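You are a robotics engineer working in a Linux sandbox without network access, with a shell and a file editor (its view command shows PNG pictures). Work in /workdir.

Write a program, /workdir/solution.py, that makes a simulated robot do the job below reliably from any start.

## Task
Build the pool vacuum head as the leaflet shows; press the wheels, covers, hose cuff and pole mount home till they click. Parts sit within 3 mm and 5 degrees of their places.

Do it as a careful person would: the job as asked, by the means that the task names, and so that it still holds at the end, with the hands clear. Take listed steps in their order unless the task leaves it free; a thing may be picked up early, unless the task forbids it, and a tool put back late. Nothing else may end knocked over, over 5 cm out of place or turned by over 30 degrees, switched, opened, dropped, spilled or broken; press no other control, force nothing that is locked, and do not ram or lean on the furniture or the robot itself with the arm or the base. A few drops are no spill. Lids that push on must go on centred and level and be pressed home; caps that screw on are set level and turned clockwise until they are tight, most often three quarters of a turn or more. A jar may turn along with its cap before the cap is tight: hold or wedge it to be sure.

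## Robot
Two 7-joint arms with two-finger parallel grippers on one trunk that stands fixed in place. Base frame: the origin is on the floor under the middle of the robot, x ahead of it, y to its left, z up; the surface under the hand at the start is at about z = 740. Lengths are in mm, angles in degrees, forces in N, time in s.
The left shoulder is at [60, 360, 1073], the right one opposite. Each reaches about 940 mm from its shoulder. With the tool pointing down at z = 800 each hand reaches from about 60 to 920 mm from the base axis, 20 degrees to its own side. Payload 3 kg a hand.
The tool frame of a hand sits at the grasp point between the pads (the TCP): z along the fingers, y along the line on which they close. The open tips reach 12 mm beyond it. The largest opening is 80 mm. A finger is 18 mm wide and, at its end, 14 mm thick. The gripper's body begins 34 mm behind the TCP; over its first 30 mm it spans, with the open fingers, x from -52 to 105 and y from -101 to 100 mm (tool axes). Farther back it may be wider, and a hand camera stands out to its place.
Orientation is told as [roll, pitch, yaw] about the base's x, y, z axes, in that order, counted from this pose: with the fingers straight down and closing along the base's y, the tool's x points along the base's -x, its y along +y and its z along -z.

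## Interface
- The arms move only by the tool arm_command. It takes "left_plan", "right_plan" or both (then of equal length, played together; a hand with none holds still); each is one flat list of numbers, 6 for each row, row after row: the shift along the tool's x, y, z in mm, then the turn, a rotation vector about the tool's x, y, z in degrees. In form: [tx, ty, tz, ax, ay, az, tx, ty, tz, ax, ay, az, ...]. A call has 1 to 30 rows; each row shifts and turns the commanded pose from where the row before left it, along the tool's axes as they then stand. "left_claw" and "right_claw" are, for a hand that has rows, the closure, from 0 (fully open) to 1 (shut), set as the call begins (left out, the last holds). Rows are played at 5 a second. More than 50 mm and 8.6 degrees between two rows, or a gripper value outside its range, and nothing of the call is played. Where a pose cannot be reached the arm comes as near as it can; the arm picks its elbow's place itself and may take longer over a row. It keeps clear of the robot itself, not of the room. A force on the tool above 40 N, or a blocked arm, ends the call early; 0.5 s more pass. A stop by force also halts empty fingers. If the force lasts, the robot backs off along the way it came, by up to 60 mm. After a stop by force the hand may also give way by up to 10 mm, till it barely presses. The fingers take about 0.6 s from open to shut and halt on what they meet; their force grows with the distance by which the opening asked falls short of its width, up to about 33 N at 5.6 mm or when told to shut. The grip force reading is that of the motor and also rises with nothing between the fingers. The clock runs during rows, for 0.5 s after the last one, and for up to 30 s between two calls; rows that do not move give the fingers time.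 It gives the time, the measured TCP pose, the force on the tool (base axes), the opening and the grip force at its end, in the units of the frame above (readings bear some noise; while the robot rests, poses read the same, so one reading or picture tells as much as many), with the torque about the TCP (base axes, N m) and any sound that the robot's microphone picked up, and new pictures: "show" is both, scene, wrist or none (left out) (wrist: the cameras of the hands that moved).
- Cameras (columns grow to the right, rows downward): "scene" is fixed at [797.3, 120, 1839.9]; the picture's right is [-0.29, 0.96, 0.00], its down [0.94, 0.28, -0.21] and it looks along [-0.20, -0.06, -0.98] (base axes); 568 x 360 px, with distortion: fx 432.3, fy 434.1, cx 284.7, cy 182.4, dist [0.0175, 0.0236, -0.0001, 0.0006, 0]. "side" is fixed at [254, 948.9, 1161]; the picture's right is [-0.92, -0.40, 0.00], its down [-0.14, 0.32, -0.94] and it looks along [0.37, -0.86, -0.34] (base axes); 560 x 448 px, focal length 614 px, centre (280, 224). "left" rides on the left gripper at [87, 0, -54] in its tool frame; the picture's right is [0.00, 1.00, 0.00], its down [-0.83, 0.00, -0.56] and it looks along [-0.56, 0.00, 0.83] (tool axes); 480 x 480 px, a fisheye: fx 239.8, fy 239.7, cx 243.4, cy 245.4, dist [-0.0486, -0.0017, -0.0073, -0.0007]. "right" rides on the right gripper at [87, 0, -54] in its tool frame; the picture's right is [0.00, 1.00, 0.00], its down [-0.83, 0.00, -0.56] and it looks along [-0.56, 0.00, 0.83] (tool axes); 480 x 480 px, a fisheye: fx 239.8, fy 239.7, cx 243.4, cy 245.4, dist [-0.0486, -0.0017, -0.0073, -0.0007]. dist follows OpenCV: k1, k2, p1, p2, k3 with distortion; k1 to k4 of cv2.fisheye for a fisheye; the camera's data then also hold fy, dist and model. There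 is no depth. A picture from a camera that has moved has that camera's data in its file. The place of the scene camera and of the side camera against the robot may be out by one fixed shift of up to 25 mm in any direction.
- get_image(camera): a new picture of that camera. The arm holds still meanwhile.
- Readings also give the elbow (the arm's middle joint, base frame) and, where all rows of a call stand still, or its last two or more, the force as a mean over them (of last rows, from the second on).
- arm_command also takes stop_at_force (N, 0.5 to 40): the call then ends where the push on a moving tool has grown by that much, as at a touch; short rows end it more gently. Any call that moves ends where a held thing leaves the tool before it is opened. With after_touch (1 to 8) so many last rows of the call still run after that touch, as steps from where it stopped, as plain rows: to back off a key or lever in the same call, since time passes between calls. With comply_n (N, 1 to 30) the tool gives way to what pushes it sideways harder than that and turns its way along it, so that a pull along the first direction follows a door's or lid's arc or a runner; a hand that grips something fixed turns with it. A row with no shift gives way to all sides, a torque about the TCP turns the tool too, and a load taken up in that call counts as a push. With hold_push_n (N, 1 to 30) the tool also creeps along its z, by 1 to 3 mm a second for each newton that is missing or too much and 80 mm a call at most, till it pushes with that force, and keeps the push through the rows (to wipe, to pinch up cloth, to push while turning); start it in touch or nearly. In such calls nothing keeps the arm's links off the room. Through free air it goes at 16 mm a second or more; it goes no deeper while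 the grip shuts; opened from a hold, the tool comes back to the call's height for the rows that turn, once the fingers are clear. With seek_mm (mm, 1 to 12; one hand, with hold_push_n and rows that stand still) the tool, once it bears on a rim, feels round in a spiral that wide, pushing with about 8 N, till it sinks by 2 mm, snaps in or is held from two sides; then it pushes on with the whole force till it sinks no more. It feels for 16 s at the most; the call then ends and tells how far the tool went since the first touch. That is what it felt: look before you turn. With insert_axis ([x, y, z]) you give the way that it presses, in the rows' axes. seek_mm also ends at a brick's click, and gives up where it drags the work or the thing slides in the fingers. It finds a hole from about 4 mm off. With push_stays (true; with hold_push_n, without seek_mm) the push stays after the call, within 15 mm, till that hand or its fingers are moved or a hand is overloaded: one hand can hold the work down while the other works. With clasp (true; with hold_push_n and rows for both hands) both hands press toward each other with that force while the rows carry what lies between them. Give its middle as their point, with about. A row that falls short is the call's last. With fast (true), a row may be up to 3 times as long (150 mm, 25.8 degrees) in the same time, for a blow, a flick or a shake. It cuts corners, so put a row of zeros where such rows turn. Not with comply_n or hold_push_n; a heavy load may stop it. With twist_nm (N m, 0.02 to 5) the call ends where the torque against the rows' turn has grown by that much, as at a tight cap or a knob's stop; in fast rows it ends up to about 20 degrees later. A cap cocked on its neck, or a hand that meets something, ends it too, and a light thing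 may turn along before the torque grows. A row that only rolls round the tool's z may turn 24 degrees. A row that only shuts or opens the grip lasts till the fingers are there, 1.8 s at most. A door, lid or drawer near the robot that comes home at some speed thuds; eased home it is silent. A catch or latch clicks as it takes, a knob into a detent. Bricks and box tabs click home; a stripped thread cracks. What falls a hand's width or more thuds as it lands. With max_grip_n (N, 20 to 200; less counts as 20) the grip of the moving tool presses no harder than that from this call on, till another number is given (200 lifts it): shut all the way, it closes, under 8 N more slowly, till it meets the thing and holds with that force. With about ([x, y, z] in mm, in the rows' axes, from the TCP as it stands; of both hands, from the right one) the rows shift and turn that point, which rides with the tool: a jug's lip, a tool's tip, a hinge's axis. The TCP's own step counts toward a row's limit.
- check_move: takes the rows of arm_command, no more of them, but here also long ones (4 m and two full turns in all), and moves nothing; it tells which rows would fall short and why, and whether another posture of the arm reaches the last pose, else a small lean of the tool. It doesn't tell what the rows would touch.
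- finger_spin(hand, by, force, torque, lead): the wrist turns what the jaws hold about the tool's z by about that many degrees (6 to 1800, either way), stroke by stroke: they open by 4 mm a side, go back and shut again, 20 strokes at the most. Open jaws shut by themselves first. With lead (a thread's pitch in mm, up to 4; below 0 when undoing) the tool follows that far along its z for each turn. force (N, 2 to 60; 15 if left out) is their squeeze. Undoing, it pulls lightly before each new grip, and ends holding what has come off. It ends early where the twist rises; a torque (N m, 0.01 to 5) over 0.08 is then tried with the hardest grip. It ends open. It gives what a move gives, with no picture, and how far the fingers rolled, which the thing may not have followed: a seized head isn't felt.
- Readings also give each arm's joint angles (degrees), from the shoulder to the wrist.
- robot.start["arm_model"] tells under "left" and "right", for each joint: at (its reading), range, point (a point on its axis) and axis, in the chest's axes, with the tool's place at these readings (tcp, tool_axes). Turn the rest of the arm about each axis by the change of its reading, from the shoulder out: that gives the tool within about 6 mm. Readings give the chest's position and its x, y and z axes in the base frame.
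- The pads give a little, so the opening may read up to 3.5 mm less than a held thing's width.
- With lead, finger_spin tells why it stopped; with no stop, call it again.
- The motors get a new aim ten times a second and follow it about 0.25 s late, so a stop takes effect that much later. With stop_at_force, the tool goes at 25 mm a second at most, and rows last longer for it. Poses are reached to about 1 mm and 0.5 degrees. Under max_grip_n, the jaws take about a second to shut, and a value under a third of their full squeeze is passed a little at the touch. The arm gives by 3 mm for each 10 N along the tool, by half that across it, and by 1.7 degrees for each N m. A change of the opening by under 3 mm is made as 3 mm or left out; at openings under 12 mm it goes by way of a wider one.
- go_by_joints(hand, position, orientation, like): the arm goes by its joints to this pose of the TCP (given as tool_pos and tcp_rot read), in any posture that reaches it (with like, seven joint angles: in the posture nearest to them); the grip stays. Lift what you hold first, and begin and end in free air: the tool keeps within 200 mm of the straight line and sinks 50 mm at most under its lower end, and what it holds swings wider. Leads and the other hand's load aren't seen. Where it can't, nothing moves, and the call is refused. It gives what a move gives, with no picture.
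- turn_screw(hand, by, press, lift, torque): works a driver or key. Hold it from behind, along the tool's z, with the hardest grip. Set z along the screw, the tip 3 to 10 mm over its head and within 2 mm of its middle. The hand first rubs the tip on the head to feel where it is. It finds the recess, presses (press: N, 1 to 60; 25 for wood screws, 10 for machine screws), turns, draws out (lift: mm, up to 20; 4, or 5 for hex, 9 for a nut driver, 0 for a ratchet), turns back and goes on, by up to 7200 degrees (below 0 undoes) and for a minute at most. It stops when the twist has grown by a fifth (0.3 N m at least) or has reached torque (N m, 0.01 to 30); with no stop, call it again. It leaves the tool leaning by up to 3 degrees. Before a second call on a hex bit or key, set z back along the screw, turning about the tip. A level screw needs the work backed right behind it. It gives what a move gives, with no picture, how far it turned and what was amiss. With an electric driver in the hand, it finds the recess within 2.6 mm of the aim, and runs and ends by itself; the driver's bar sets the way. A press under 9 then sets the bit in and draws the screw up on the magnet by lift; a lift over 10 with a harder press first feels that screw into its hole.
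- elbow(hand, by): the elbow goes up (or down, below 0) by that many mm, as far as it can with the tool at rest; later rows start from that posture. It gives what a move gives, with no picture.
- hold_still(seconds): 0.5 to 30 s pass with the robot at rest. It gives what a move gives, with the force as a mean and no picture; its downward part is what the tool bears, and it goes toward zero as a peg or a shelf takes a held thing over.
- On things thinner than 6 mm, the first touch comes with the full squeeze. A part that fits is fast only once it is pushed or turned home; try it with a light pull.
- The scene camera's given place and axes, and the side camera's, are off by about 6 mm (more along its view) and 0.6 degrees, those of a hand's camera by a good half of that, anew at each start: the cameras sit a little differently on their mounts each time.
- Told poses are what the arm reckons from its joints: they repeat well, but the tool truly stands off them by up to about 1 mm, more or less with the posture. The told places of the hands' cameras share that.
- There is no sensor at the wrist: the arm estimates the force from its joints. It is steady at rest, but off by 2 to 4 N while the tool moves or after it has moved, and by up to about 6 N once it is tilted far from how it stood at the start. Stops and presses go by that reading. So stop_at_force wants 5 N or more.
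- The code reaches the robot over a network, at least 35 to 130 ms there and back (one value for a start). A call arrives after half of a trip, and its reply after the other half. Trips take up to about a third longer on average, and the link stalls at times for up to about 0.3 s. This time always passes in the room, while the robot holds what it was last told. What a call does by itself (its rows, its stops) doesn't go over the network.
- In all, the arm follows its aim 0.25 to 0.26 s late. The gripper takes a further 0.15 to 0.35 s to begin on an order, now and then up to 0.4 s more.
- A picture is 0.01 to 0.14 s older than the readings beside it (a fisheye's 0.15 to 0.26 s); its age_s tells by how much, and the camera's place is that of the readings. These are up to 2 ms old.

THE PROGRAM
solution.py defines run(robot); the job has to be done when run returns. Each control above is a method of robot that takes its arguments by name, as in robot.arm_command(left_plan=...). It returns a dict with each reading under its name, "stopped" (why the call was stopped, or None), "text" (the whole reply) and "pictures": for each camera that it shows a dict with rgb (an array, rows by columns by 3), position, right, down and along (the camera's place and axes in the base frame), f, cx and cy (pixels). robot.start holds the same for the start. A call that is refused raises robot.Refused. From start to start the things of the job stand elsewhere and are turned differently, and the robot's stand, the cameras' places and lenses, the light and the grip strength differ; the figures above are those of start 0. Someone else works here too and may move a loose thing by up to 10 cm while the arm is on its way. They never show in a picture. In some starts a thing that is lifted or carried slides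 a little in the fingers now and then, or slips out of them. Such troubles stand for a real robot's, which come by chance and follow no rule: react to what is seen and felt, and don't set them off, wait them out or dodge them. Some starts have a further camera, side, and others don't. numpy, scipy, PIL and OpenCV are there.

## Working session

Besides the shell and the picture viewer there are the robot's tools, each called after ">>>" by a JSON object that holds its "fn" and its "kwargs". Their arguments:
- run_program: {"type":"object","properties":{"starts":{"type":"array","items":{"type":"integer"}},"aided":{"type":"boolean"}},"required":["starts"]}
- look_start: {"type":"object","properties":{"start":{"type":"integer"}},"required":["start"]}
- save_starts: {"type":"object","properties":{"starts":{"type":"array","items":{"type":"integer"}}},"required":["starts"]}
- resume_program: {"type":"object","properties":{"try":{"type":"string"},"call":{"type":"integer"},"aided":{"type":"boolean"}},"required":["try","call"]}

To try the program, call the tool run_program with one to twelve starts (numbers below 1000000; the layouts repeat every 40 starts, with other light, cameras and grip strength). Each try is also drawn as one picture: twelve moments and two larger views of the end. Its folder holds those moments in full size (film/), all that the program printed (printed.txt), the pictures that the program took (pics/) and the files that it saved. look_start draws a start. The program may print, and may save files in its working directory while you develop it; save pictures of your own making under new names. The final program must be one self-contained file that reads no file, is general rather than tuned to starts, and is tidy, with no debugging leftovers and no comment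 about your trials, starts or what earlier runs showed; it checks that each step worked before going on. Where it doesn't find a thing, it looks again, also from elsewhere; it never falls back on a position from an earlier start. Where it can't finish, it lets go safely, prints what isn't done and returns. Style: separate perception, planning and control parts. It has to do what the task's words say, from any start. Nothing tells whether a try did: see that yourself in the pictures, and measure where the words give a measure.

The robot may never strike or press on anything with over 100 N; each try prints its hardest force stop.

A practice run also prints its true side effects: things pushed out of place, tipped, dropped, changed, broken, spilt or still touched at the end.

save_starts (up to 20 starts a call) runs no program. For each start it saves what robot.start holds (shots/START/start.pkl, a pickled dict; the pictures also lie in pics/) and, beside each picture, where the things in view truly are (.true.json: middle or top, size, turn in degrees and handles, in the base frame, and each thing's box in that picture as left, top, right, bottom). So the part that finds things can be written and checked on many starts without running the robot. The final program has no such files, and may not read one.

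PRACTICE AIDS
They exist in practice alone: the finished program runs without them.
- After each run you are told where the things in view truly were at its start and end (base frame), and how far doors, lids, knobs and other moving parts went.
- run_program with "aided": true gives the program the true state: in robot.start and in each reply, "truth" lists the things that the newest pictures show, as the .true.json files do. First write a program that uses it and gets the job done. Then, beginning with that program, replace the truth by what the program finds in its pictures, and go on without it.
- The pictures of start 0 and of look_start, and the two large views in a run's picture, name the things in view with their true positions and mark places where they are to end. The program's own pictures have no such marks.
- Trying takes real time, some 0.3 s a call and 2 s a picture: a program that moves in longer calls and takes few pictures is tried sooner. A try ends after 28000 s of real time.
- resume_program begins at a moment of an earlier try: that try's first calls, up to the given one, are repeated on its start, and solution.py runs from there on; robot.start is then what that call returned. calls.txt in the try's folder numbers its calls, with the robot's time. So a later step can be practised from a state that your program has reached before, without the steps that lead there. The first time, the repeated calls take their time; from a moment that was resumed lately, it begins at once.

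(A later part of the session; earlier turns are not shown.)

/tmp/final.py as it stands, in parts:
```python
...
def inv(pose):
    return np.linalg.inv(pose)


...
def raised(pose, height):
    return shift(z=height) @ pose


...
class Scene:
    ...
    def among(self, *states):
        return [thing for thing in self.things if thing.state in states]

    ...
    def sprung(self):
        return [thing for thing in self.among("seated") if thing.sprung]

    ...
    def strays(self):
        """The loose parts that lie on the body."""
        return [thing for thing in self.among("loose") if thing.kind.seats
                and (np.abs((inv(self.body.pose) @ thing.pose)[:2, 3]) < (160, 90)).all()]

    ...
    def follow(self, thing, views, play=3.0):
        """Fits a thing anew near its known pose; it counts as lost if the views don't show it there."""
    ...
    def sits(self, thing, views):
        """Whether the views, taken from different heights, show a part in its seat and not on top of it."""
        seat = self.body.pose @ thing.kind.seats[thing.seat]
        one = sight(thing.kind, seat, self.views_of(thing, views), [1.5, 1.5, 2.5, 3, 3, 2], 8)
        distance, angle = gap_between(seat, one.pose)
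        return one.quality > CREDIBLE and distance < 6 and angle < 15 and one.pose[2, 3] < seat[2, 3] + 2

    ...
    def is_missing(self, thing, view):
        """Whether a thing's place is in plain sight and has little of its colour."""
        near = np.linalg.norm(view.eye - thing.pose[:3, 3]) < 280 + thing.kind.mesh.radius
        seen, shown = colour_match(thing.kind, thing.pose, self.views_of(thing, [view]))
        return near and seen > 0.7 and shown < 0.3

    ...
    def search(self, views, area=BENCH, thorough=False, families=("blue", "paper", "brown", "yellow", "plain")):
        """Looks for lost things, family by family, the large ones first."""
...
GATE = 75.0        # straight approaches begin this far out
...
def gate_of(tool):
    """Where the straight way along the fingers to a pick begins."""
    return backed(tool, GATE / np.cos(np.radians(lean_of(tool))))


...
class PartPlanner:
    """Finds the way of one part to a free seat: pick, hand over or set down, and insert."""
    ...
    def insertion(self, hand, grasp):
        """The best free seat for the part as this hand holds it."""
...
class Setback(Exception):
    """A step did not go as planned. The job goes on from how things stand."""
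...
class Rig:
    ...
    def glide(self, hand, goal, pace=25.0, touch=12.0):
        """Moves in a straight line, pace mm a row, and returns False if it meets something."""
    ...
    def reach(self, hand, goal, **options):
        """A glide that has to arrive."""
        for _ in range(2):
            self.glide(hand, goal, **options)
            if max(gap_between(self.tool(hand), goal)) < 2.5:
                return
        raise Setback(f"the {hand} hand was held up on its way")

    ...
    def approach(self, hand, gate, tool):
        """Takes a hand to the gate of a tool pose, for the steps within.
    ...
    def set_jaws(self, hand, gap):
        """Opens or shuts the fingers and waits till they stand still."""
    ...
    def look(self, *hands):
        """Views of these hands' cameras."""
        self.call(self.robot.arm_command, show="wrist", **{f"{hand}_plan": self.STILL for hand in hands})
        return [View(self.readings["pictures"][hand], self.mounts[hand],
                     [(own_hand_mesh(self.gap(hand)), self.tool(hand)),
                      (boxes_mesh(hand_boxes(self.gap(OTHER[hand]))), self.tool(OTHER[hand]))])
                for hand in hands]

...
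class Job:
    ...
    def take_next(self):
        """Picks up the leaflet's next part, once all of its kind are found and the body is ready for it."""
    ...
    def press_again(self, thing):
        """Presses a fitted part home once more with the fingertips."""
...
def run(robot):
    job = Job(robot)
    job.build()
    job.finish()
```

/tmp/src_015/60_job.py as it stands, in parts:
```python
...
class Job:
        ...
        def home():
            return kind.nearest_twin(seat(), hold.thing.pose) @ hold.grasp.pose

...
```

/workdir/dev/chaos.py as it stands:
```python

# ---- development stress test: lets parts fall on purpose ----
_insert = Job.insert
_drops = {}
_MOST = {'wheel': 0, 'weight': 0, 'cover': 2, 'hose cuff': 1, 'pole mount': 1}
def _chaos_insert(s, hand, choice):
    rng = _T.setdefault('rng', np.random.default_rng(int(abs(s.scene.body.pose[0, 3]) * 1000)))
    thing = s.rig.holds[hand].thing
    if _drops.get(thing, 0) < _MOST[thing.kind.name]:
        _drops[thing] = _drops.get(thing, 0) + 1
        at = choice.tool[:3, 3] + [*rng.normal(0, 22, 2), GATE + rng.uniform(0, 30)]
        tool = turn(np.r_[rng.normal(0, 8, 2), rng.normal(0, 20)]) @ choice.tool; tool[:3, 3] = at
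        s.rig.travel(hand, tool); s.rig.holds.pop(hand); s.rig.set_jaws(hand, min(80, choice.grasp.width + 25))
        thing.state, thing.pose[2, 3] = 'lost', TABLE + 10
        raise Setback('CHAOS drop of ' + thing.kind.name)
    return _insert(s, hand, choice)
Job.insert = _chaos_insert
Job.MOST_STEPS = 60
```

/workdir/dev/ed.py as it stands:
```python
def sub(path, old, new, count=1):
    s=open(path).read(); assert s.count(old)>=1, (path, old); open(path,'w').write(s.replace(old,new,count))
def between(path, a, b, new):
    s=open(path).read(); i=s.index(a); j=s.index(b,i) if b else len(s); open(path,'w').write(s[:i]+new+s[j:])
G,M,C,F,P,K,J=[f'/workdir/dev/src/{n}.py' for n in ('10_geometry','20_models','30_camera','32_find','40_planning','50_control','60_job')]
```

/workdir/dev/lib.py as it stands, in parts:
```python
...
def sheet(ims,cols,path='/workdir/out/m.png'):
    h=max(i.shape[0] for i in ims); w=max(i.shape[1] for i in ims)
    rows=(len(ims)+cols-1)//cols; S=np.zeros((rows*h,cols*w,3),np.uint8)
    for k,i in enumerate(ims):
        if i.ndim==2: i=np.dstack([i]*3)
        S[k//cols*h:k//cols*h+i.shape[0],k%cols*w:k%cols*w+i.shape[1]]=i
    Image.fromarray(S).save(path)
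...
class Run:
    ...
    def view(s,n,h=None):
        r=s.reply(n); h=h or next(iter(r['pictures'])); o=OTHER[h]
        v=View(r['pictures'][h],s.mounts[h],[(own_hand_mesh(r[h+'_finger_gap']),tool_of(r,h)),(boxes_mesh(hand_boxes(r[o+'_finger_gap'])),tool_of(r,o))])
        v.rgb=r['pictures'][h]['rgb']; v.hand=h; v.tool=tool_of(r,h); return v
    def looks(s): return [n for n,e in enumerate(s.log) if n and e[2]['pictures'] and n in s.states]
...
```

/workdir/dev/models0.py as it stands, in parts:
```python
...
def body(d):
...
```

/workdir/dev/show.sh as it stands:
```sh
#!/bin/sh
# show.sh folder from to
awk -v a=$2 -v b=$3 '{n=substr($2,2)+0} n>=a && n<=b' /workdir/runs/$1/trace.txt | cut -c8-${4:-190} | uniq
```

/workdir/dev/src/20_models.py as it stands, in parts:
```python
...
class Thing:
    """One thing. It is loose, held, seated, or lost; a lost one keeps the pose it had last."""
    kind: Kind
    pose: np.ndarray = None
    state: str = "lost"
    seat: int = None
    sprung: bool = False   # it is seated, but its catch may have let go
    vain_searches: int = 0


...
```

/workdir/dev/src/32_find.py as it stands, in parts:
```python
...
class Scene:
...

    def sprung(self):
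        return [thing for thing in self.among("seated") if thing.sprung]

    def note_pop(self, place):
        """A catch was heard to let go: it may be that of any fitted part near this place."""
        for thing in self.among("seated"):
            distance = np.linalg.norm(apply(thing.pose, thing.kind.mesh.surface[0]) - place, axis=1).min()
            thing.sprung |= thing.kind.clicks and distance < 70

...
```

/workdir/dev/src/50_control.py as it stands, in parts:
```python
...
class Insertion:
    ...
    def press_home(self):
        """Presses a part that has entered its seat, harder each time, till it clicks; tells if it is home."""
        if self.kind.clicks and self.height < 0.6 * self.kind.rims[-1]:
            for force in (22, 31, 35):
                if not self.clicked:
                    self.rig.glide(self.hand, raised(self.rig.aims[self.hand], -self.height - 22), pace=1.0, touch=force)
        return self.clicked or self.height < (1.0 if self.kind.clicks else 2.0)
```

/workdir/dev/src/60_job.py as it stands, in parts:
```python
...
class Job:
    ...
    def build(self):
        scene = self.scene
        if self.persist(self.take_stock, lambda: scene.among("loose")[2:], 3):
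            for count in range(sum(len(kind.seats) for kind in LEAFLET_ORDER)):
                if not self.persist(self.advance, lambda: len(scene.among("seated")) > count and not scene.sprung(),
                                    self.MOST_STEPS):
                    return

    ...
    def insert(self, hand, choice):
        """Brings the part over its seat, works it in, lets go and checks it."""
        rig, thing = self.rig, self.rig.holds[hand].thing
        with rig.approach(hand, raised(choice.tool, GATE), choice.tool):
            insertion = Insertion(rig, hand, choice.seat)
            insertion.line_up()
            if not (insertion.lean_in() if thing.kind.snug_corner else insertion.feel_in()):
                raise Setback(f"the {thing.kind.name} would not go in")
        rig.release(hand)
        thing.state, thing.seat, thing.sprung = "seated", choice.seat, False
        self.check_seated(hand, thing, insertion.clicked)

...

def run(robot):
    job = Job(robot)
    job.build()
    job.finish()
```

```bash
cd /workdir/dev; python - <<'E'
import re,glob,collections
res=collections.defaultdict(collections.Counter)
for f in sorted(glob.glob('/workdir/runs/0[12]*/trace.txt')):
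    if f.split('/')[3][:3] not in ('018','019','020','021','023'): continue
    kind=None; snap=False
    for l in open(f):
        m=re.search(r'PICK ([a-z ]+?) (left|right)',l)
        if m: kind=m.group(1)
        if 'INSERT' in l: snap=False
        if 'heard: snap' in l: snap=True; continue
        m=re.search(r"glide.*'touch': (\d+)",l)
        if snap and 'glide' in l: res[kind][m.group(1) if m else 'early']+=1; snap=False
        elif m and m.group(1)=='35': res[kind]['none']+=1; print(f,l[:140])
print(dict(res))
E
cat > /tmp/a.py <<'E'
exec(open('/workdir/dev/lib.py').read())
R=Run('023_start125')
for n in range(408,418):
    r=R.log[n][2]; print(n,np.round(r['right_tool_pos'],1),np.round(r['right_tcp_rot'],1),r['right_wrist_force'],r['right_ft_torque'],r['right_finger_gap'],r['stopped'])
ims=[]
for n in R.looks():
    if n in (392,394,404,406,417,419):
        v=R.view(n,'right' if n!=392 else None); ims.append(v.rgb)
sheet(ims,3)
E
python /tmp/a.py | cut -c1-250
```

```text
/workdir/runs/023_start125/trace.txt  895.2 #415    glide right STOP {'pace': 1.0, 'touch': 35} to goal -1.9 -0.8 -22.7 part in body 67.1 1.9 23.9

{None: Counter({'22': 86, '6': 21, '31': 2}), 'wheel': Counter({'22': 49, '6': 43}), 'cover': Counter({'22': 35, '35': 1, 'none': 1}), 'hose cuff': Counter({'22': 12, '31': 6}), 'pole mount': Counter({'22': 18})}
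408 [606.6 -49.  782.9] [  -4.3   -0.9 -179.9] [0.1, 1.7, 1.5] [-0.17, -0.11, 0.1] 32.8 None
409 [607.4 -48.9 779. ] [  -4.2   -0.7 -179.9] [-1.1, 2.3, 1.9] [-0.22, -0.25, -0.2] 32.8 stopped in row 9 (right hand): the force on the tool changed by as much as was asked; the commanded pose now lies on the row's line, as far along as the tool go
410 [602.8 -44.4 779.1] [  -4.2   -0.8 -179.8] [1.8, 1.3, 0.4] [-0.05, 0.04, -0.01] 32.8 None
411 [603.2 -44.3 778.4] [  -4.3   -0.5 -179.9] [0.3, 0.1, 3.5] [0.02, -0.17, -0.06] 32.8 None
412 [604.1 -44.  775.2] [-1.000e-01 -3.000e-01 -1.799e+02] [-0.8, 2.6, 1.0] [-0.01, -0.09, 0.15] 32.4 None
413 [604.8 -44.5 774.5] [ -0.8  -0.3 179.9] [-2.2, 1.6, 3.9] [-0.14, -0.27, 0.07] 32.4 stopped in row 14 (right hand): the force on the tool changed by as much as was asked; the commanded pose now lies on the row's line, as far along as the tool got
414 [605.3 -44.3 774.3] [-8.000e-01  1.000e-01  1.799e+02] [-1.0, 1.5, 3.5] [0.01, 0.06, 0.04] 32.4 stopped in row 16 (right hand): the force on the tool changed by as much as was asked; the commanded pose now lies on the row's line, as far along as 
415 [606.5 -44.1 774. ] [ -0.8   0.2 180. ] [-1.2, 2.1, 4.0] [-0.05, -0.13, -0.05] 32.4 stopped in row 18 (right hand): the force on the tool changed by as much as was asked; the commanded pose now lies on the row's line, as far along as the tool got
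416 [606.6 -44.3 774.2] [ -0.8   0.2 180. ] [-0.3, 1.0, -1.1] [-0.09, -0.06, 0.07] 45.2 None
417 [606.6 -44.3 774.3] [ -0.8   0.2 180. ] [-0.3, 0.9, -1.2] [-0.06, -0.06, 0.07] 45.2 None
```

View /workdir/out/m.png

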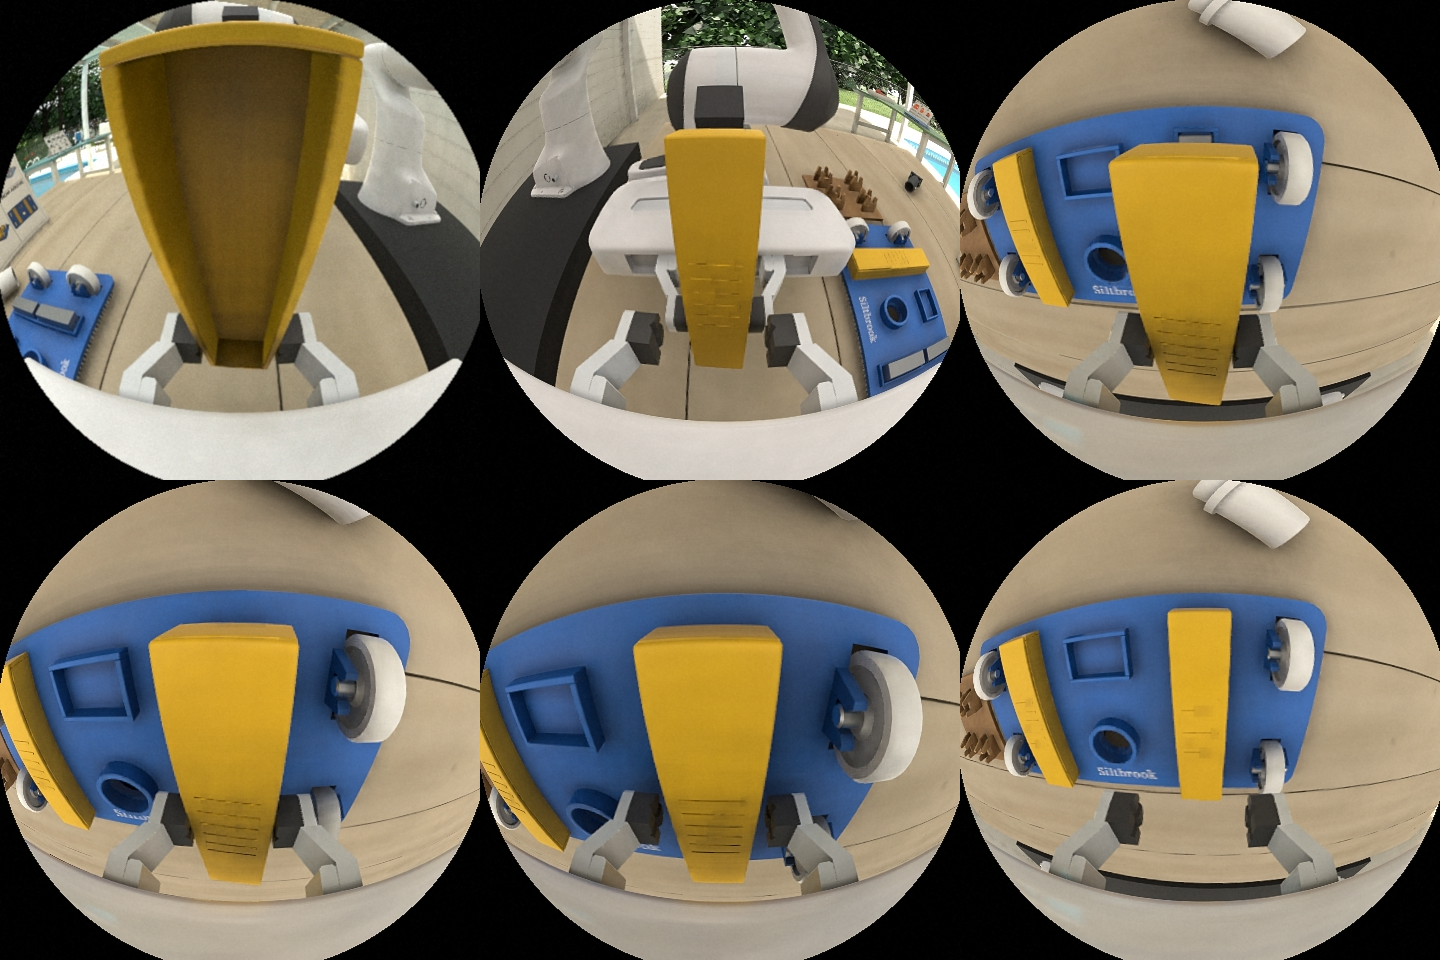

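```bash
cd /workdir/dev; cat > /tmp/e.py <<'E'
exec(open('/workdir/dev/ed.py').read())
sub(M,'''    sprung: bool = False   # it is seated, but its catch may have let go
''','''    clicked: bool = False    # since it was put in its seat
    unlatched: bool = False  # it is seated, but its catch has not taken, or may have let go
''')
sub(F,'''    def sprung(self):
        return [thing for thing in self.among("seated") if thing.sprung]
''','''    def unlatched(self):
        return [thing for thing in self.among("seated") if thing.unlatched]
''')
sub(F,'thing.sprung |=','thing.unlatched |=')
sub(K,'''        """Presses a part that has entered its seat, harder each time, till it clicks; tells if it is home."""''','''        """Presses a part that has entered its seat, harder each time, till it clicks; tells if it lies deep."""''')
sub(K,'self.height < (1.0 if self.kind.clicks else 2.0)','self.height < 2.0')
s=open(J).read().replace('scene.sprung()','scene.unlatched()'); open(J,'w').write(s)
sub(J,'''            return self.press_again(scene.unlatched()[0]) if scene.unlatched() and not scene.strays() else self.take_next()
''','''            if scene.unlatched() and not scene.strays():
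                return self.press(scene.unlatched()[0])
            return self.take_next()
''')
between(J,'''        thing.state, thing.seat, thing.sprung = "seated"''','def run(robot)','''        thing.state, thing.seat = "seated", choice.seat
        thing.clicked, thing.unlatched = insertion.clicked, thing.kind.clicks and not insertion.clicked
        self.check_seated(hand, thing)

    def press(self, thing):
        """Presses a seated part home with the fingertips. One that has never clicked is then fitted anew."""
        rig, scene, clicks = self.rig, self.scene, self.rig.clicks
        choice = PartPlanner(rig.arms, scene, thing).press()
        if choice.cost < np.inf:
            hand, planned = choice.hand, scene.body.pose
            with rig.approach(hand, gate_of(choice.tool), choice.tool):
                rig.set_jaws(hand, choice.grasp.gap)
                if not scene.follow(scene.body, rig.look(hand), 4.0):
                    raise Setback("the body is no longer where it was")
                tool = scene.body.pose @ inv(planned) @ choice.tool
                rig.reach(hand, tool, touch=7)
                for force in (28, 35):
                    rig.glide(hand, raised(tool, -28), pace=1.0, touch=force)
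                    thing.clicked |= rig.clicks > clicks
                    if thing.clicked:
                        break
            rig.glide(hand, gate_of(tool), touch=20)
        thing.unlatched = False
        if not thing.clicked:
            thing.state = "lost"
            raise Setback(f"the {thing.kind.name} does not click")

    def check_seated(self, hand, thing):
        """Lifts the open hand off a part. It has to be there, and one without a catch be seen to lie deep."""
        rig, scene = self.rig, self.scene
        views = [] if thing.kind.clicks else rig.look(hand)
        rig.reach(hand, raised(rig.tool(hand), GATE))
        views += rig.look(hand)
        scene.follow(scene.body, views[-1:], 4.0)
        if scene.is_missing(thing, views[-1]) if thing.kind.clicks else not scene.sits(thing, views):
            thing.state = "lost"
            raise Setback(f"the {thing.kind.name} is not in its seat")


''')
E
python /tmp/e.py; grep -n "sprung" src/*; for s in 120 126 130; do n=$(grep "would not go" ../runs/023_start$s/trace.txt | head -1 | sed 's/.*#\([0-9]*\).*/\1/'); echo == $s; ./show.sh 023_start$s $((n-42)) $n 150 | grep -v "follow body" | tail -28; done
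```

```text
== 120
#252    closed right 790.5 -92.7 757.0  w 60 lean 14 gap 59.8 off 0.6 0.0 0.6 0.0 -0.2 0.0
#253 HANDOVER right cost 9.6
#258    hold True 0.5 0.2 -3.2 -0.1 7.2 0.1 SLID sup 0.59 0.84
#263    closed left 540.0 131.4 881.0  w 18 lean 81 gap 17.8 off -0.3 -0.0 0.3 -0.0 -0.1 -0.0
#265 INSERT left seat 0 cost 1.5 lean 0
#269    hold True 0.3 -1.0 -0.3 0.3 -0.2 0.1  sup 0.73 0.73
#271    hold True 0.7 -0.7 -0.4 0.1 0.1 -0.1  sup 0.63 0.63
#273    glide left STOP {'pace': 1.0, 'touch': 6} to goal -0.4 0.3 -8.5 part in body -68.2 -34.1 26.6
#275    hold True 0.2 -0.3 0.0 0.1 -0.5 0.1 SLID sup 0.56 0.62
#276    glide left ran {'pace': 1.5, 'touch': 6} to goal -0.1 0.0 0.2 part in body -68.0 -33.8 29.7
#277    glide left STOP {'pace': 1.0, 'touch': 6} to goal -0.4 0.2 -9.0 part in body -68.1 -34.1 27.1
#279    hold True 0.7 -0.3 -0.4 0.1 -0.0 -0.1 SLID sup 0.63 0.66
#280    glide left ran {'pace': 1.5, 'touch': 6} to goal 0.1 0.0 0.6 part in body -67.0 -32.6 29.1
#281    glide left STOP {'pace': 1.0, 'touch': 6} to goal -0.5 0.1 -8.7 part in body -67.1 -33.2 26.8
#283    hold True -0.3 -0.9 -0.1 0.2 -0.6 -0.2 SLID sup 0.60 0.65
#284    glide left ran {'pace': 1.5, 'touch': 6} to goal -0.1 0.0 -0.1 part in body -69.0 -34.8 30.1
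#285    glide left STOP {'pace': 1.0, 'touch': 6} to goal -0.4 0.0 -8.3 part in body -69.0 -35.2 26.4
#287    hold True 0.1 -0.6 1.0 0.1 2.9 -0.2 SLID sup 0.57 0.58
#288    glide left ran {'pace': 1.5, 'touch': 6} to goal 0.6 -0.6 0.0 part in body -66.4 -34.0 31.3
#289    glide left STOP {'pace': 1.0, 'touch': 6} to goal -0.4 0.4 -10.8 part in body -67.3 -35.2 28.9
#291    hold True 1.1 -0.5 -1.7 0.1 -2.0 0.1 SLID sup 0.68 0.70
#292    glide left ran {'pace': 1.5, 'touch': 6} to goal 0.2 0.1 1.1 part in body -69.0 -32.5 28.5
#293    glide left STOP {'pace': 1.0, 'touch': 6} to goal -0.5 0.2 -7.7 part in body -69.1 -33.2 25.8
#293 SETBACK the weight would not go in
== 126
#215    glide left ran {'pace': 1.0, 'touch': 6} to goal 0.0 -0.1 -2.8 part in body -68.1 -33.7 20.9
#219    sits True q0.70 -0.1 0.3 -0.4 -0.2 -0.3 -0.0
#219 PICK weight left cost 1.7
#222    follow weight 1 True q0.79 480.9 40.2 748.5 d -0.0 -0.1 0.1 0.3deg 
#222    follow weight 1 True q0.79 480.9 40.2 748.5 d 0.0 0.0 -0.0 0.0deg 
#224    follow weight 1 True q0.76 481.1 40.2 748.1 d 0.3 0.0 -0.4 0.4deg 
#224    follow weight 2 True q0.77 481.0 40.2 748.2 d -0.1 0.0 0.2 0.2deg 
#227    closed left 480.9 40.5 760.2  w 18 lean 0 gap 17.6 off 0.1 0.0 -0.5 -0.0 0.2 0.0
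#228 INSERT left seat 1 cost 1.0 lean 0
#230    hold True 0.1 -0.5 -0.2 -0.0 -0.3 0.0  sup 0.77 0.77
#232    hold True 0.7 -0.5 -0.5 0.0 -0.2 -0.0  sup 0.65 0.55
#234    glide left STOP {'pace': 1.0, 'touch': 6} to goal 0.5 -0.4 -8.8 part in body -68.4 33.2 26.9
#236    hold True 0.9 -0.6 -0.8 0.0 -0.1 -0.1 SLID sup 0.69 0.70
#237    glide left ran {'pace': 1.5, 'touch': 6} to goal -0.1 -0.3 0.1 part in body -68.3 33.8 29.7
#238    glide left STOP {'pace': 1.0, 'touch': 6} to goal 0.1 -0.2 -7.8 part in body -68.3 33.5 25.9
#240    hold True -0.7 -0.4 0.6 0.0 -0.0 0.1 SLID sup 0.66 0.69
#241    glide left ran {'pace': 1.5, 'touch': 6} to goal 0.6 -0.2 -0.8 part in body -67.1 34.1 32.0
#242    glide left STOP {'pace': 1.0, 'touch': 6} to goal -0.4 -0.0 -9.1 part in body -67.2 35.1 27.2
#244    hold True 0.8 -0.4 -0.6 -0.0 0.2 0.0 SLID sup 0.68 0.70
#245    glide left ran {'pace': 1.5, 'touch': 6} to goal 0.2 -0.1 0.4 part in body -69.1 32.5 29.1
#246    glide left STOP {'pace': 1.0, 'touch': 6} to goal -0.0 -0.2 -8.4 part in body -69.2 32.7 26.5
#248    hold True -0.3 -0.5 0.0 0.0 -0.1 -0.0 SLID sup 0.64 0.61
#249    glide left ran {'pace': 1.5, 'touch': 6} to goal 0.6 -1.0 0.6 part in body -68.0 32.0 29.3
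#250    glide left STOP {'pace': 1.0, 'touch': 6} to goal -0.0 -0.3 -8.5 part in body -67.4 32.7 26.6
#252    hold True 0.2 -0.4 -0.2 0.0 0.1 0.0 SLID sup 0.69 0.72
#253    glide left ran {'pace': 1.5, 'touch': 6} to goal 0.6 -0.5 0.3 part in body -69.5 34.0 29.4
#254    glide left STOP {'pace': 1.0, 'touch': 6} to goal 0.2 -0.1 -8.2 part in body -69.1 34.5 26.4
#254 SETBACK the weight would not go in
== 130
#232    glide left ran {'pace': 1.0, 'touch': 6} to goal -0.7 -0.0 -3.1 part in body -68.0 34.3 21.2
#236    sits True q0.68 -0.6 1.2 -0.8 -0.2 -0.0 0.1
#236 PICK weight left cost 3.6
#239    follow weight 1 True q0.76 783.6 15.5 748.1 d -1.1 -0.0 0.1 1.2deg 
#239    follow weight 1 True q0.76 783.6 15.5 748.1 d 0.0 -0.0 -0.0 0.0deg 
#241    follow weight 1 True q0.82 783.9 16.7 748.8 d 0.3 1.1 0.6 0.5deg 
#241    follow weight 2 True q0.74 784.0 16.4 748.6 d 0.1 -0.2 -0.1 0.1deg 
#244    closed left 784.5 16.5 763.5  w 18 lean 14 gap 17.3 off -0.3 0.0 -1.4 0.0 -0.1 0.0
#245 INSERT left seat 0 cost 1.3 lean 15
#247    hold True 0.2 -0.3 -0.2 -0.1 0.1 -0.1  sup 0.76 0.76
#249    hold True 1.2 -0.0 -0.6 -0.0 0.4 -0.0  sup 0.73 0.76
#251    glide left STOP {'pace': 1.0, 'touch': 6} to goal 0.3 -0.7 -8.1 part in body -68.7 -34.0 26.2
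#253    hold True -1.8 -0.2 1.0 0.0 -0.4 -0.1 SLID sup 0.61 0.61
#254    glide left ran {'pace': 1.5, 'touch': 6} to goal 0.2 -0.3 -0.9 part in body -68.3 -34.0 32.7
#255    glide left STOP {'pace': 1.0, 'touch': 6} to goal 0.0 -0.2 -8.9 part in body -68.2 -33.7 27.0
#257    hold True 0.4 -0.6 -0.1 0.0 0.9 -0.2 SLID sup 0.60 0.61
#258    glide left ran {'pace': 1.5, 'touch': 6} to goal -0.0 -0.1 0.2 part in body -67.2 -32.7 30.1
#259    glide left STOP {'pace': 1.0, 'touch': 6} to goal -0.9 -0.4 -6.2 part in body -67.4 -31.9 24.3
#261    hold True 2.0 0.2 -1.2 0.0 5.1 -0.0 SLID sup 0.46 0.78
#262    glide left ran {'pace': 1.5, 'touch': 6} to goal 0.2 -0.4 -0.8 part in body -69.3 -34.9 30.9
#263    glide left STOP {'pace': 1.0, 'touch': 6} to goal -0.4 -0.2 -8.3 part in body -69.1 -34.3 26.4
#265    hold True -0.4 0.1 0.2 0.0 0.0 -0.2 SLID sup 0.73 0.73
#266    glide left ran {'pace': 1.5, 'touch': 6} to goal -0.5 -0.3 -0.1 part in body -67.4 -34.2 30.5
#267    glide left STOP {'pace': 1.0, 'touch': 6} to goal -0.9 -0.4 -8.8 part in body -67.4 -33.8 26.9
#269    hold True 0.1 0.3 -0.0 -0.0 -0.1 -0.2 SLID sup 0.75 0.75
#270    glide left ran {'pace': 1.5, 'touch': 6} to goal -0.3 -0.6 0.3 part in body -69.6 -32.4 29.5
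#271    glide left STOP {'pace': 1.0, 'touch': 6} to goal -0.7 -0.3 -8.6 part in body -69.3 -32.0 26.7
#271 SETBACK the weight would not go in
```

```bash
cd /workdir/dev; cat build.sh; wc -l src/*; ls /workdir; ls /workdir/tries 2>/dev/null | tail -5
```

```text
#!/bin/sh
cd /workdir/dev; cat src/*.py > /tmp/final.py
if [ "$1" = final ]; then cp /tmp/final.py ../solution.py; elif [ "$1" = chaos ]; then cat /tmp/final.py tail.py chaos.py > ../solution.py; else cat /tmp/final.py tail.py > ../solution.py; fi
cd ..; python -c "import solution" && wc -l solution.py; rm -rf __pycache__
   193 src/10_geometry.py
   229 src/20_models.py
   212 src/30_camera.py
   465 src/32_find.py
   454 src/40_planning.py
   264 src/50_control.py
   307 src/60_job.py
  2124 total
dev
out
pics
runs
shots
solution.py
start0
```

```bash
cd /workdir/dev; cat src/60_job.py
```

```text
# ======================================================================================
# The job
# ======================================================================================

class Job:
    """Builds the vacuum head part by part, planning each step from how things stand."""

    SURVEY = [(350, 120), (530, 120), (730, 120), (730, 420), (530, 450), (350, 450)]
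    MOST_STEPS = 30      # for one part
    MOST_SEARCHES = 4    # of the whole bench, for one thing

    def __init__(self, robot):
        self.scene = Scene()
        self.rig = Rig(robot, self.scene)
        self.headings = itertools.count(0, 137)

    def build(self):
        scene = self.scene
        if self.persist(self.take_stock, lambda: scene.among("loose")[2:], 3):
            for count in range(sum(len(kind.seats) for kind in LEAFLET_ORDER)):
                if not self.persist(self.advance, lambda: len(scene.among("seated")) > count and not scene.unlatched(),
                                    self.MOST_STEPS):
                    return

    def persist(self, step, done, most):
        """Repeats a step, whatever sets it back, till the aim is reached; tells whether it was."""
        for _ in range(most):
            with noting_setbacks():
                step()
            if done():
                return True
        return False

    def advance(self):
        """Does the next step that brings the leaflet's next part nearer to its seat."""
        scene = self.scene
        if not self.rig.holds:
            if scene.body.state == "lost":
                self.look_for(scene.body)
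            if scene.unlatched() and not scene.strays():
                return self.press(scene.unlatched()[0])
            return self.take_next()
        (hand, hold), = self.rig.holds.items()
        planner = PartPlanner(self.rig.arms, scene, hold.thing)
        hold.tries -= 1
        if hold.tries >= 0 and scene.body.state != "lost" and not scene.unlatched():
            direct = planner.insertion(hand, hold.grasp)
            handover = planner.handover(hand, hold.grasp) if direct.cost > planner.HANDOVER else Choice()
            if direct.cost <= min(handover.cost, planner.DETOUR + 10):
                return self.insert(hand, direct)
            if handover.cost <= planner.DETOUR + 10:
                return self.hand_over(hand, handover, planner)
        return self.set_down(hand)

    def finish(self):
        """Lays down what is still held, clears the hands and says what is not done."""
        for hand in list(self.rig.holds):
            self.persist(lambda: self.set_down(hand), lambda: hand not in self.rig.holds, 3)
        for hand in OTHER:
            with noting_setbacks():
                self.rig.park(hand)
        missing = [f"{len(self.scene.free_seats(kind))} x {kind.name}"
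                   for kind in LEAFLET_ORDER if self.scene.free_seats(kind)]
        print("Not fitted: " + ", ".join(missing) + "." if missing else "The vacuum head is built.")

    # Looking

    def survey(self):
        """Views of the whole bench from above, for each hand."""
        views = {hand: [] for hand in OTHER}
        for hand in OTHER:
            for x, y in self.SURVEY:
                self.rig.travel(hand, shift(x, y if hand == "left" else -y, TABLE + 310) @ TOOL_DOWN)
                views[hand] += self.rig.look(hand)
        return views

    def view_of(self, target, height, heading, aside=87, hand=None):
        """A view of a place from above, with the nearer hand unless one is named."""
        hand = hand or ("left" if target[1] > 0 else "right")
        arm, obstacles = self.rig.arms[hand], Obstacles(self.scene.besides())
        tool = next(viewpoints(arm, self.rig.boxes(hand), obstacles, target, height, heading, aside), None)
        if tool is None:
            raise Setback(f"the {hand} hand can't look there")
        self.rig.travel(hand, tool)
        return self.rig.look(hand)[0]

    def take_stock(self):
        """Finds the body and the leaflet, calibrates both cameras on the body, then finds the rest."""
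        scene, views = self.scene, self.survey()
        scene.search(views["left"] + views["right"], families=("blue", "paper"))
        if scene.body.state == "lost":
            raise Setback("the body is not in sight")
        for hand in ("right", "left"):
            views[hand] += self.calibrate(hand, views[hand])
            for view in views[hand]:
                view.pose = view.told @ self.rig.mounts[hand]
        views = views["left"] + views["right"]
        scene.body.state = "lost"
        scene.search(views)
        scene.search(views, thorough=True)

    def calibrate(self, hand, far_views):
        """Finds a camera's mount from close views of the body, in which the body has to lie still."""
        body = self.scene.body
        for _ in range(3):
            views = [self.view_of(body.pose[:3, 3], 150, heading, 37, hand) for heading in (-95, 0, 95)]
            for used in (views + best_views(far_views, body.pose, 2), views):
                mount, misfit = camera_mount(used, body.pose)
                if misfit < 3:
                    self.rig.mounts[hand] = mount
                    return views
            body.state = "lost"
            self.look_for(body)
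        raise Setback(f"the {hand} camera's views don't agree")

    def look_for(self, thing):
        """Searches round a lost thing's last place from several sides, then the whole bench."""
        if thing.vain_searches == self.MOST_SEARCHES:
            raise Setback(f"a {thing.kind.name} is gone")
        views = []
        if thing.pose is not None:
            place = np.r_[np.clip(thing.pose[:2, 3], (300, -600), (850, 600)), TABLE]
            for height in (200, 150, 150):
                with suppress(Setback):
                    views.append(self.view_of(place, height, next(self.headings) % 240 - 120))
                    self.scene.review(views[-1])
                if len(views) > 1:
                    self.scene.search(views, around(place, 200), thorough=True)
                if thing.state != "lost":
                    return
        views += sum(self.survey().values(), [])
        for other in self.scene.among("loose"):
            if other.kind.family == thing.kind.family and other not in self.scene.strays():
                other.state = "lost"
        self.scene.search(views)
        self.scene.search(views, thorough=True)
        if thing.state == "lost":
            thing.vain_searches += 1
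            raise Setback(f"a {thing.kind.name} is nowhere to be seen")

    def inspect_weights(self):
        """The weights merely lie in their pockets, so they are looked at again before they are covered."""
        scene, views = self.scene, []
        doubtful = [thing for thing in scene.among("seated") if thing.kind is WEIGHT]
        while doubtful and len(views) < 4:
            views += [self.view_of(scene.body.pose[:3, 3], 140, next(self.headings) % 90 - side) for side in (0, 90)]
            if not scene.follow(scene.body, views):
                raise Setback("the body is no longer where it was")
            doubtful = [thing for thing in doubtful
                        if scene.share_seen(thing, views) > 0.8 and not scene.sits(thing, views)]
        for thing in doubtful:
            thing.state = "lost"
        if doubtful:
            raise Setback("a weight is not in its pocket")

    # Steps

    def take_next(self):
        """Picks up the leaflet's next part, once all of its kind are found and the body is ready for it."""
        scene = self.scene
        kind = scene.next_kind()
        for thing in scene.among("lost"):
            if thing.kind is kind and thing.state == "lost":
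                with noting_setbacks():
                    self.look_for(thing)
        hiding = kind is COVER and any(thing.kind is COVER for thing in scene.strays())
        if kind is COVER and not hiding:
            self.inspect_weights()
        thing, choice = self.choose_part(kind)
        self.pick(thing, choice)
        if hiding:  # it is laid aside, so that the weights can be seen first
            self.rig.holds[choice.hand].tries = 0

    def choose_part(self, kind):
        """The part of a kind to take next, and how; one that has fallen on the body goes first."""
        scene = self.scene
        plans = {thing: PartPlanner(self.rig.arms, scene, thing).pick(thing.pose)
                 for thing in scene.among("loose") if thing.kind is kind}
        thing = min(plans, key=lambda one: plans[one].cost - 100 * (one in scene.strays()), default=None)
        if thing is None or plans[thing].cost == np.inf:
            for thing in plans:
                thing.state = "lost"
            raise Setback(f"no {kind.name} can be taken")
        return thing, plans[thing]

    def pick(self, thing, choice):
        """Comes down on a part, correcting the aim from two pictures on the way, grips and lifts it."""
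        rig, scene, kind, planned = self.rig, self.scene, thing.kind, thing.pose
        hand, grasp, tool, views = choice.hand, choice.grasp, choice.tool, []
        thing.state = "lost"  # till it is seen again, since it may be moved meanwhile
        with rig.approach(hand, gate_of(tool), tool):
            rig.set_jaws(hand, grasp.gap)
            for distance in (30, 0):
                views += rig.look(hand)
                if not (scene.follow(thing, views[-1:]) and scene.follow(thing, views, 2.0)):
                    scene.search(views[-1:], around(thing.pose[:3, 3], 150))
                    raise Setback(f"the {kind.name} is no longer where it was")
                scene.review(views[-1], but=thing)
                tool = kind.nearest_twin(thing.pose, planned) @ inv(planned) @ choice.tool
                if PartPlanner(rig.arms, scene, thing).take_cost(hand, tool, grasp, -1.0) == np.inf:
                    raise Setback(f"the way to the {kind.name} is not free")
                rig.reach(hand, backed(tool, distance), pace=15 if distance else 3, touch=7)
            self.close_on(hand, thing, thing.pose, grasp)
        rig.reach(hand, raised(rig.tool(hand), GATE), touch=20)

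    def close_on(self, hand, thing, pose, grasp):
        """Shuts the fingers on a part seen at this pose; if they don't find its width, they open again."""
        rig = self.rig
        rig.set_jaws(hand, 0)
        if not (0.5 * grasp.width if grasp.rough else grasp.width - 4.2) < rig.gap(hand) < grasp.width + 3:
            rig.set_jaws(hand, grasp.gap)
            raise Setback(f"the fingers missed the {thing.kind.name}")
        rig.holds[hand] = Hold.taken(thing, pose, rig.tool(hand), grasp, rig.gap(hand))
        thing.state = "held"

    def hand_over(self, giver, choice, planner):
        """Passes the part to the other hand in the air, which takes it by other faces."""
        rig, taker = self.rig, choice.hand
        hold, grasp = rig.holds[giver], Grasp(choice.tool, choice.grasp.width)
        place = planner.meeting_place(giver, hold.grasp, grasp)
        if place is None:
            hold.tries = 0
            raise Setback("there is no room for a handover")
        rig.travel(giver, place @ hold.grasp.pose)
        with rig.approach(taker, backed(place @ grasp.pose, GATE), place @ grasp.pose):
            rig.set_jaws(taker, grasp.gap)
            rig.see_hold(giver, rig.look(giver))
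            if room_between(hold.grasp, grasp) < 1:
                raise Setback(f"the {hold.thing.kind.name} has slid in the fingers")
            rig.reach(taker, backed(hold.thing.pose @ grasp.pose, 28), touch=7)
            seen = fit_edges(hold.thing.kind.mesh, hold.thing.pose, rig.look(giver, taker), [2.0] * 6, 10)
            pose = hold.thing.kind.nearest_twin(seen.pose, hold.thing.pose)
            rig.reach(taker, pose @ grasp.pose, pace=4, touch=7)
            self.close_on(taker, hold.thing, pose, grasp)
            rig.release(giver)
            rig.reach(giver, backed(rig.tool(giver), GATE))

    def set_down(self, hand):
        """Lays the held part on bare table. How it comes to rest there has to be seen anew."""
        rig, thing = self.rig, self.rig.holds[hand].thing
        choice = PartPlanner(rig.arms, self.scene, thing).set_down(hand, rig.holds[hand].grasp)
        if choice.cost == np.inf:
            raise Setback(f"there is no room to lay the {thing.kind.name} down")
        rig.travel(hand, raised(choice.tool, GATE), choice.tool)
        self.scene.review(rig.look(hand)[0])
        if PartPlanner(rig.arms, self.scene, thing).crowding(choice.tool @ inv(choice.grasp.pose)):
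            raise Setback("something lies in the way")
        rig.glide(hand, raised(choice.tool, 12), touch=7)
        rig.glide(hand, raised(choice.tool, -12), pace=1.5, touch=6)
        rig.release(hand)
        thing.state = "lost"
        rig.reach(hand, gate_of(rig.tool(hand)))

    def insert(self, hand, choice):
        """Brings the part over its seat, works it in, lets go and checks it."""
        rig, thing = self.rig, self.rig.holds[hand].thing
        with rig.approach(hand, raised(choice.tool, GATE), choice.tool):
            insertion = Insertion(rig, hand, choice.seat)
            insertion.line_up()
            if not (insertion.lean_in() if thing.kind.snug_corner else insertion.feel_in()):
                raise Setback(f"the {thing.kind.name} would not go in")
        rig.release(hand)
        thing.state, thing.seat = "seated", choice.seat
        thing.clicked, thing.unlatched = insertion.clicked, thing.kind.clicks and not insertion.clicked
        self.check_seated(hand, thing)

    def press(self, thing):
        """Presses a seated part home with the fingertips. One that has never clicked is then fitted anew."""
        rig, scene, clicks = self.rig, self.scene, self.rig.clicks
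        choice = PartPlanner(rig.arms, scene, thing).press()
        if choice.cost < np.inf:
            hand, planned = choice.hand, scene.body.pose
            with rig.approach(hand, gate_of(choice.tool), choice.tool):
                rig.set_jaws(hand, choice.grasp.gap)
                if not scene.follow(scene.body, rig.look(hand), 4.0):
                    raise Setback("the body is no longer where it was")
                tool = scene.body.pose @ inv(planned) @ choice.tool
                rig.reach(hand, tool, touch=7)
                for force in (28, 35):
                    rig.glide(hand, raised(tool, -28), pace=1.0, touch=force)
                    thing.clicked |= rig.clicks > clicks
                    if thing.clicked:
                        break
            rig.glide(hand, gate_of(tool), touch=20)
        thing.unlatched = False
        if not thing.clicked:
            thing.state = "lost"
            raise Setback(f"the {thing.kind.name} does not click")

    def check_seated(self, hand, thing):
        """Lifts the open hand off a part. It has to be there, and one without a catch be seen to lie deep."""
        rig, scene = self.rig, self.scene
        views = [] if thing.kind.clicks else rig.look(hand)
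        rig.reach(hand, raised(rig.tool(hand), GATE))
        views += rig.look(hand)
        scene.follow(scene.body, views[-1:], 4.0)
        if scene.is_missing(thing, views[-1]) if thing.kind.clicks else not scene.sits(thing, views):
            thing.state = "lost"
            raise Setback(f"the {thing.kind.name} is not in its seat")


def run(robot):
    job = Job(robot)
    job.build()
    job.finish()
```

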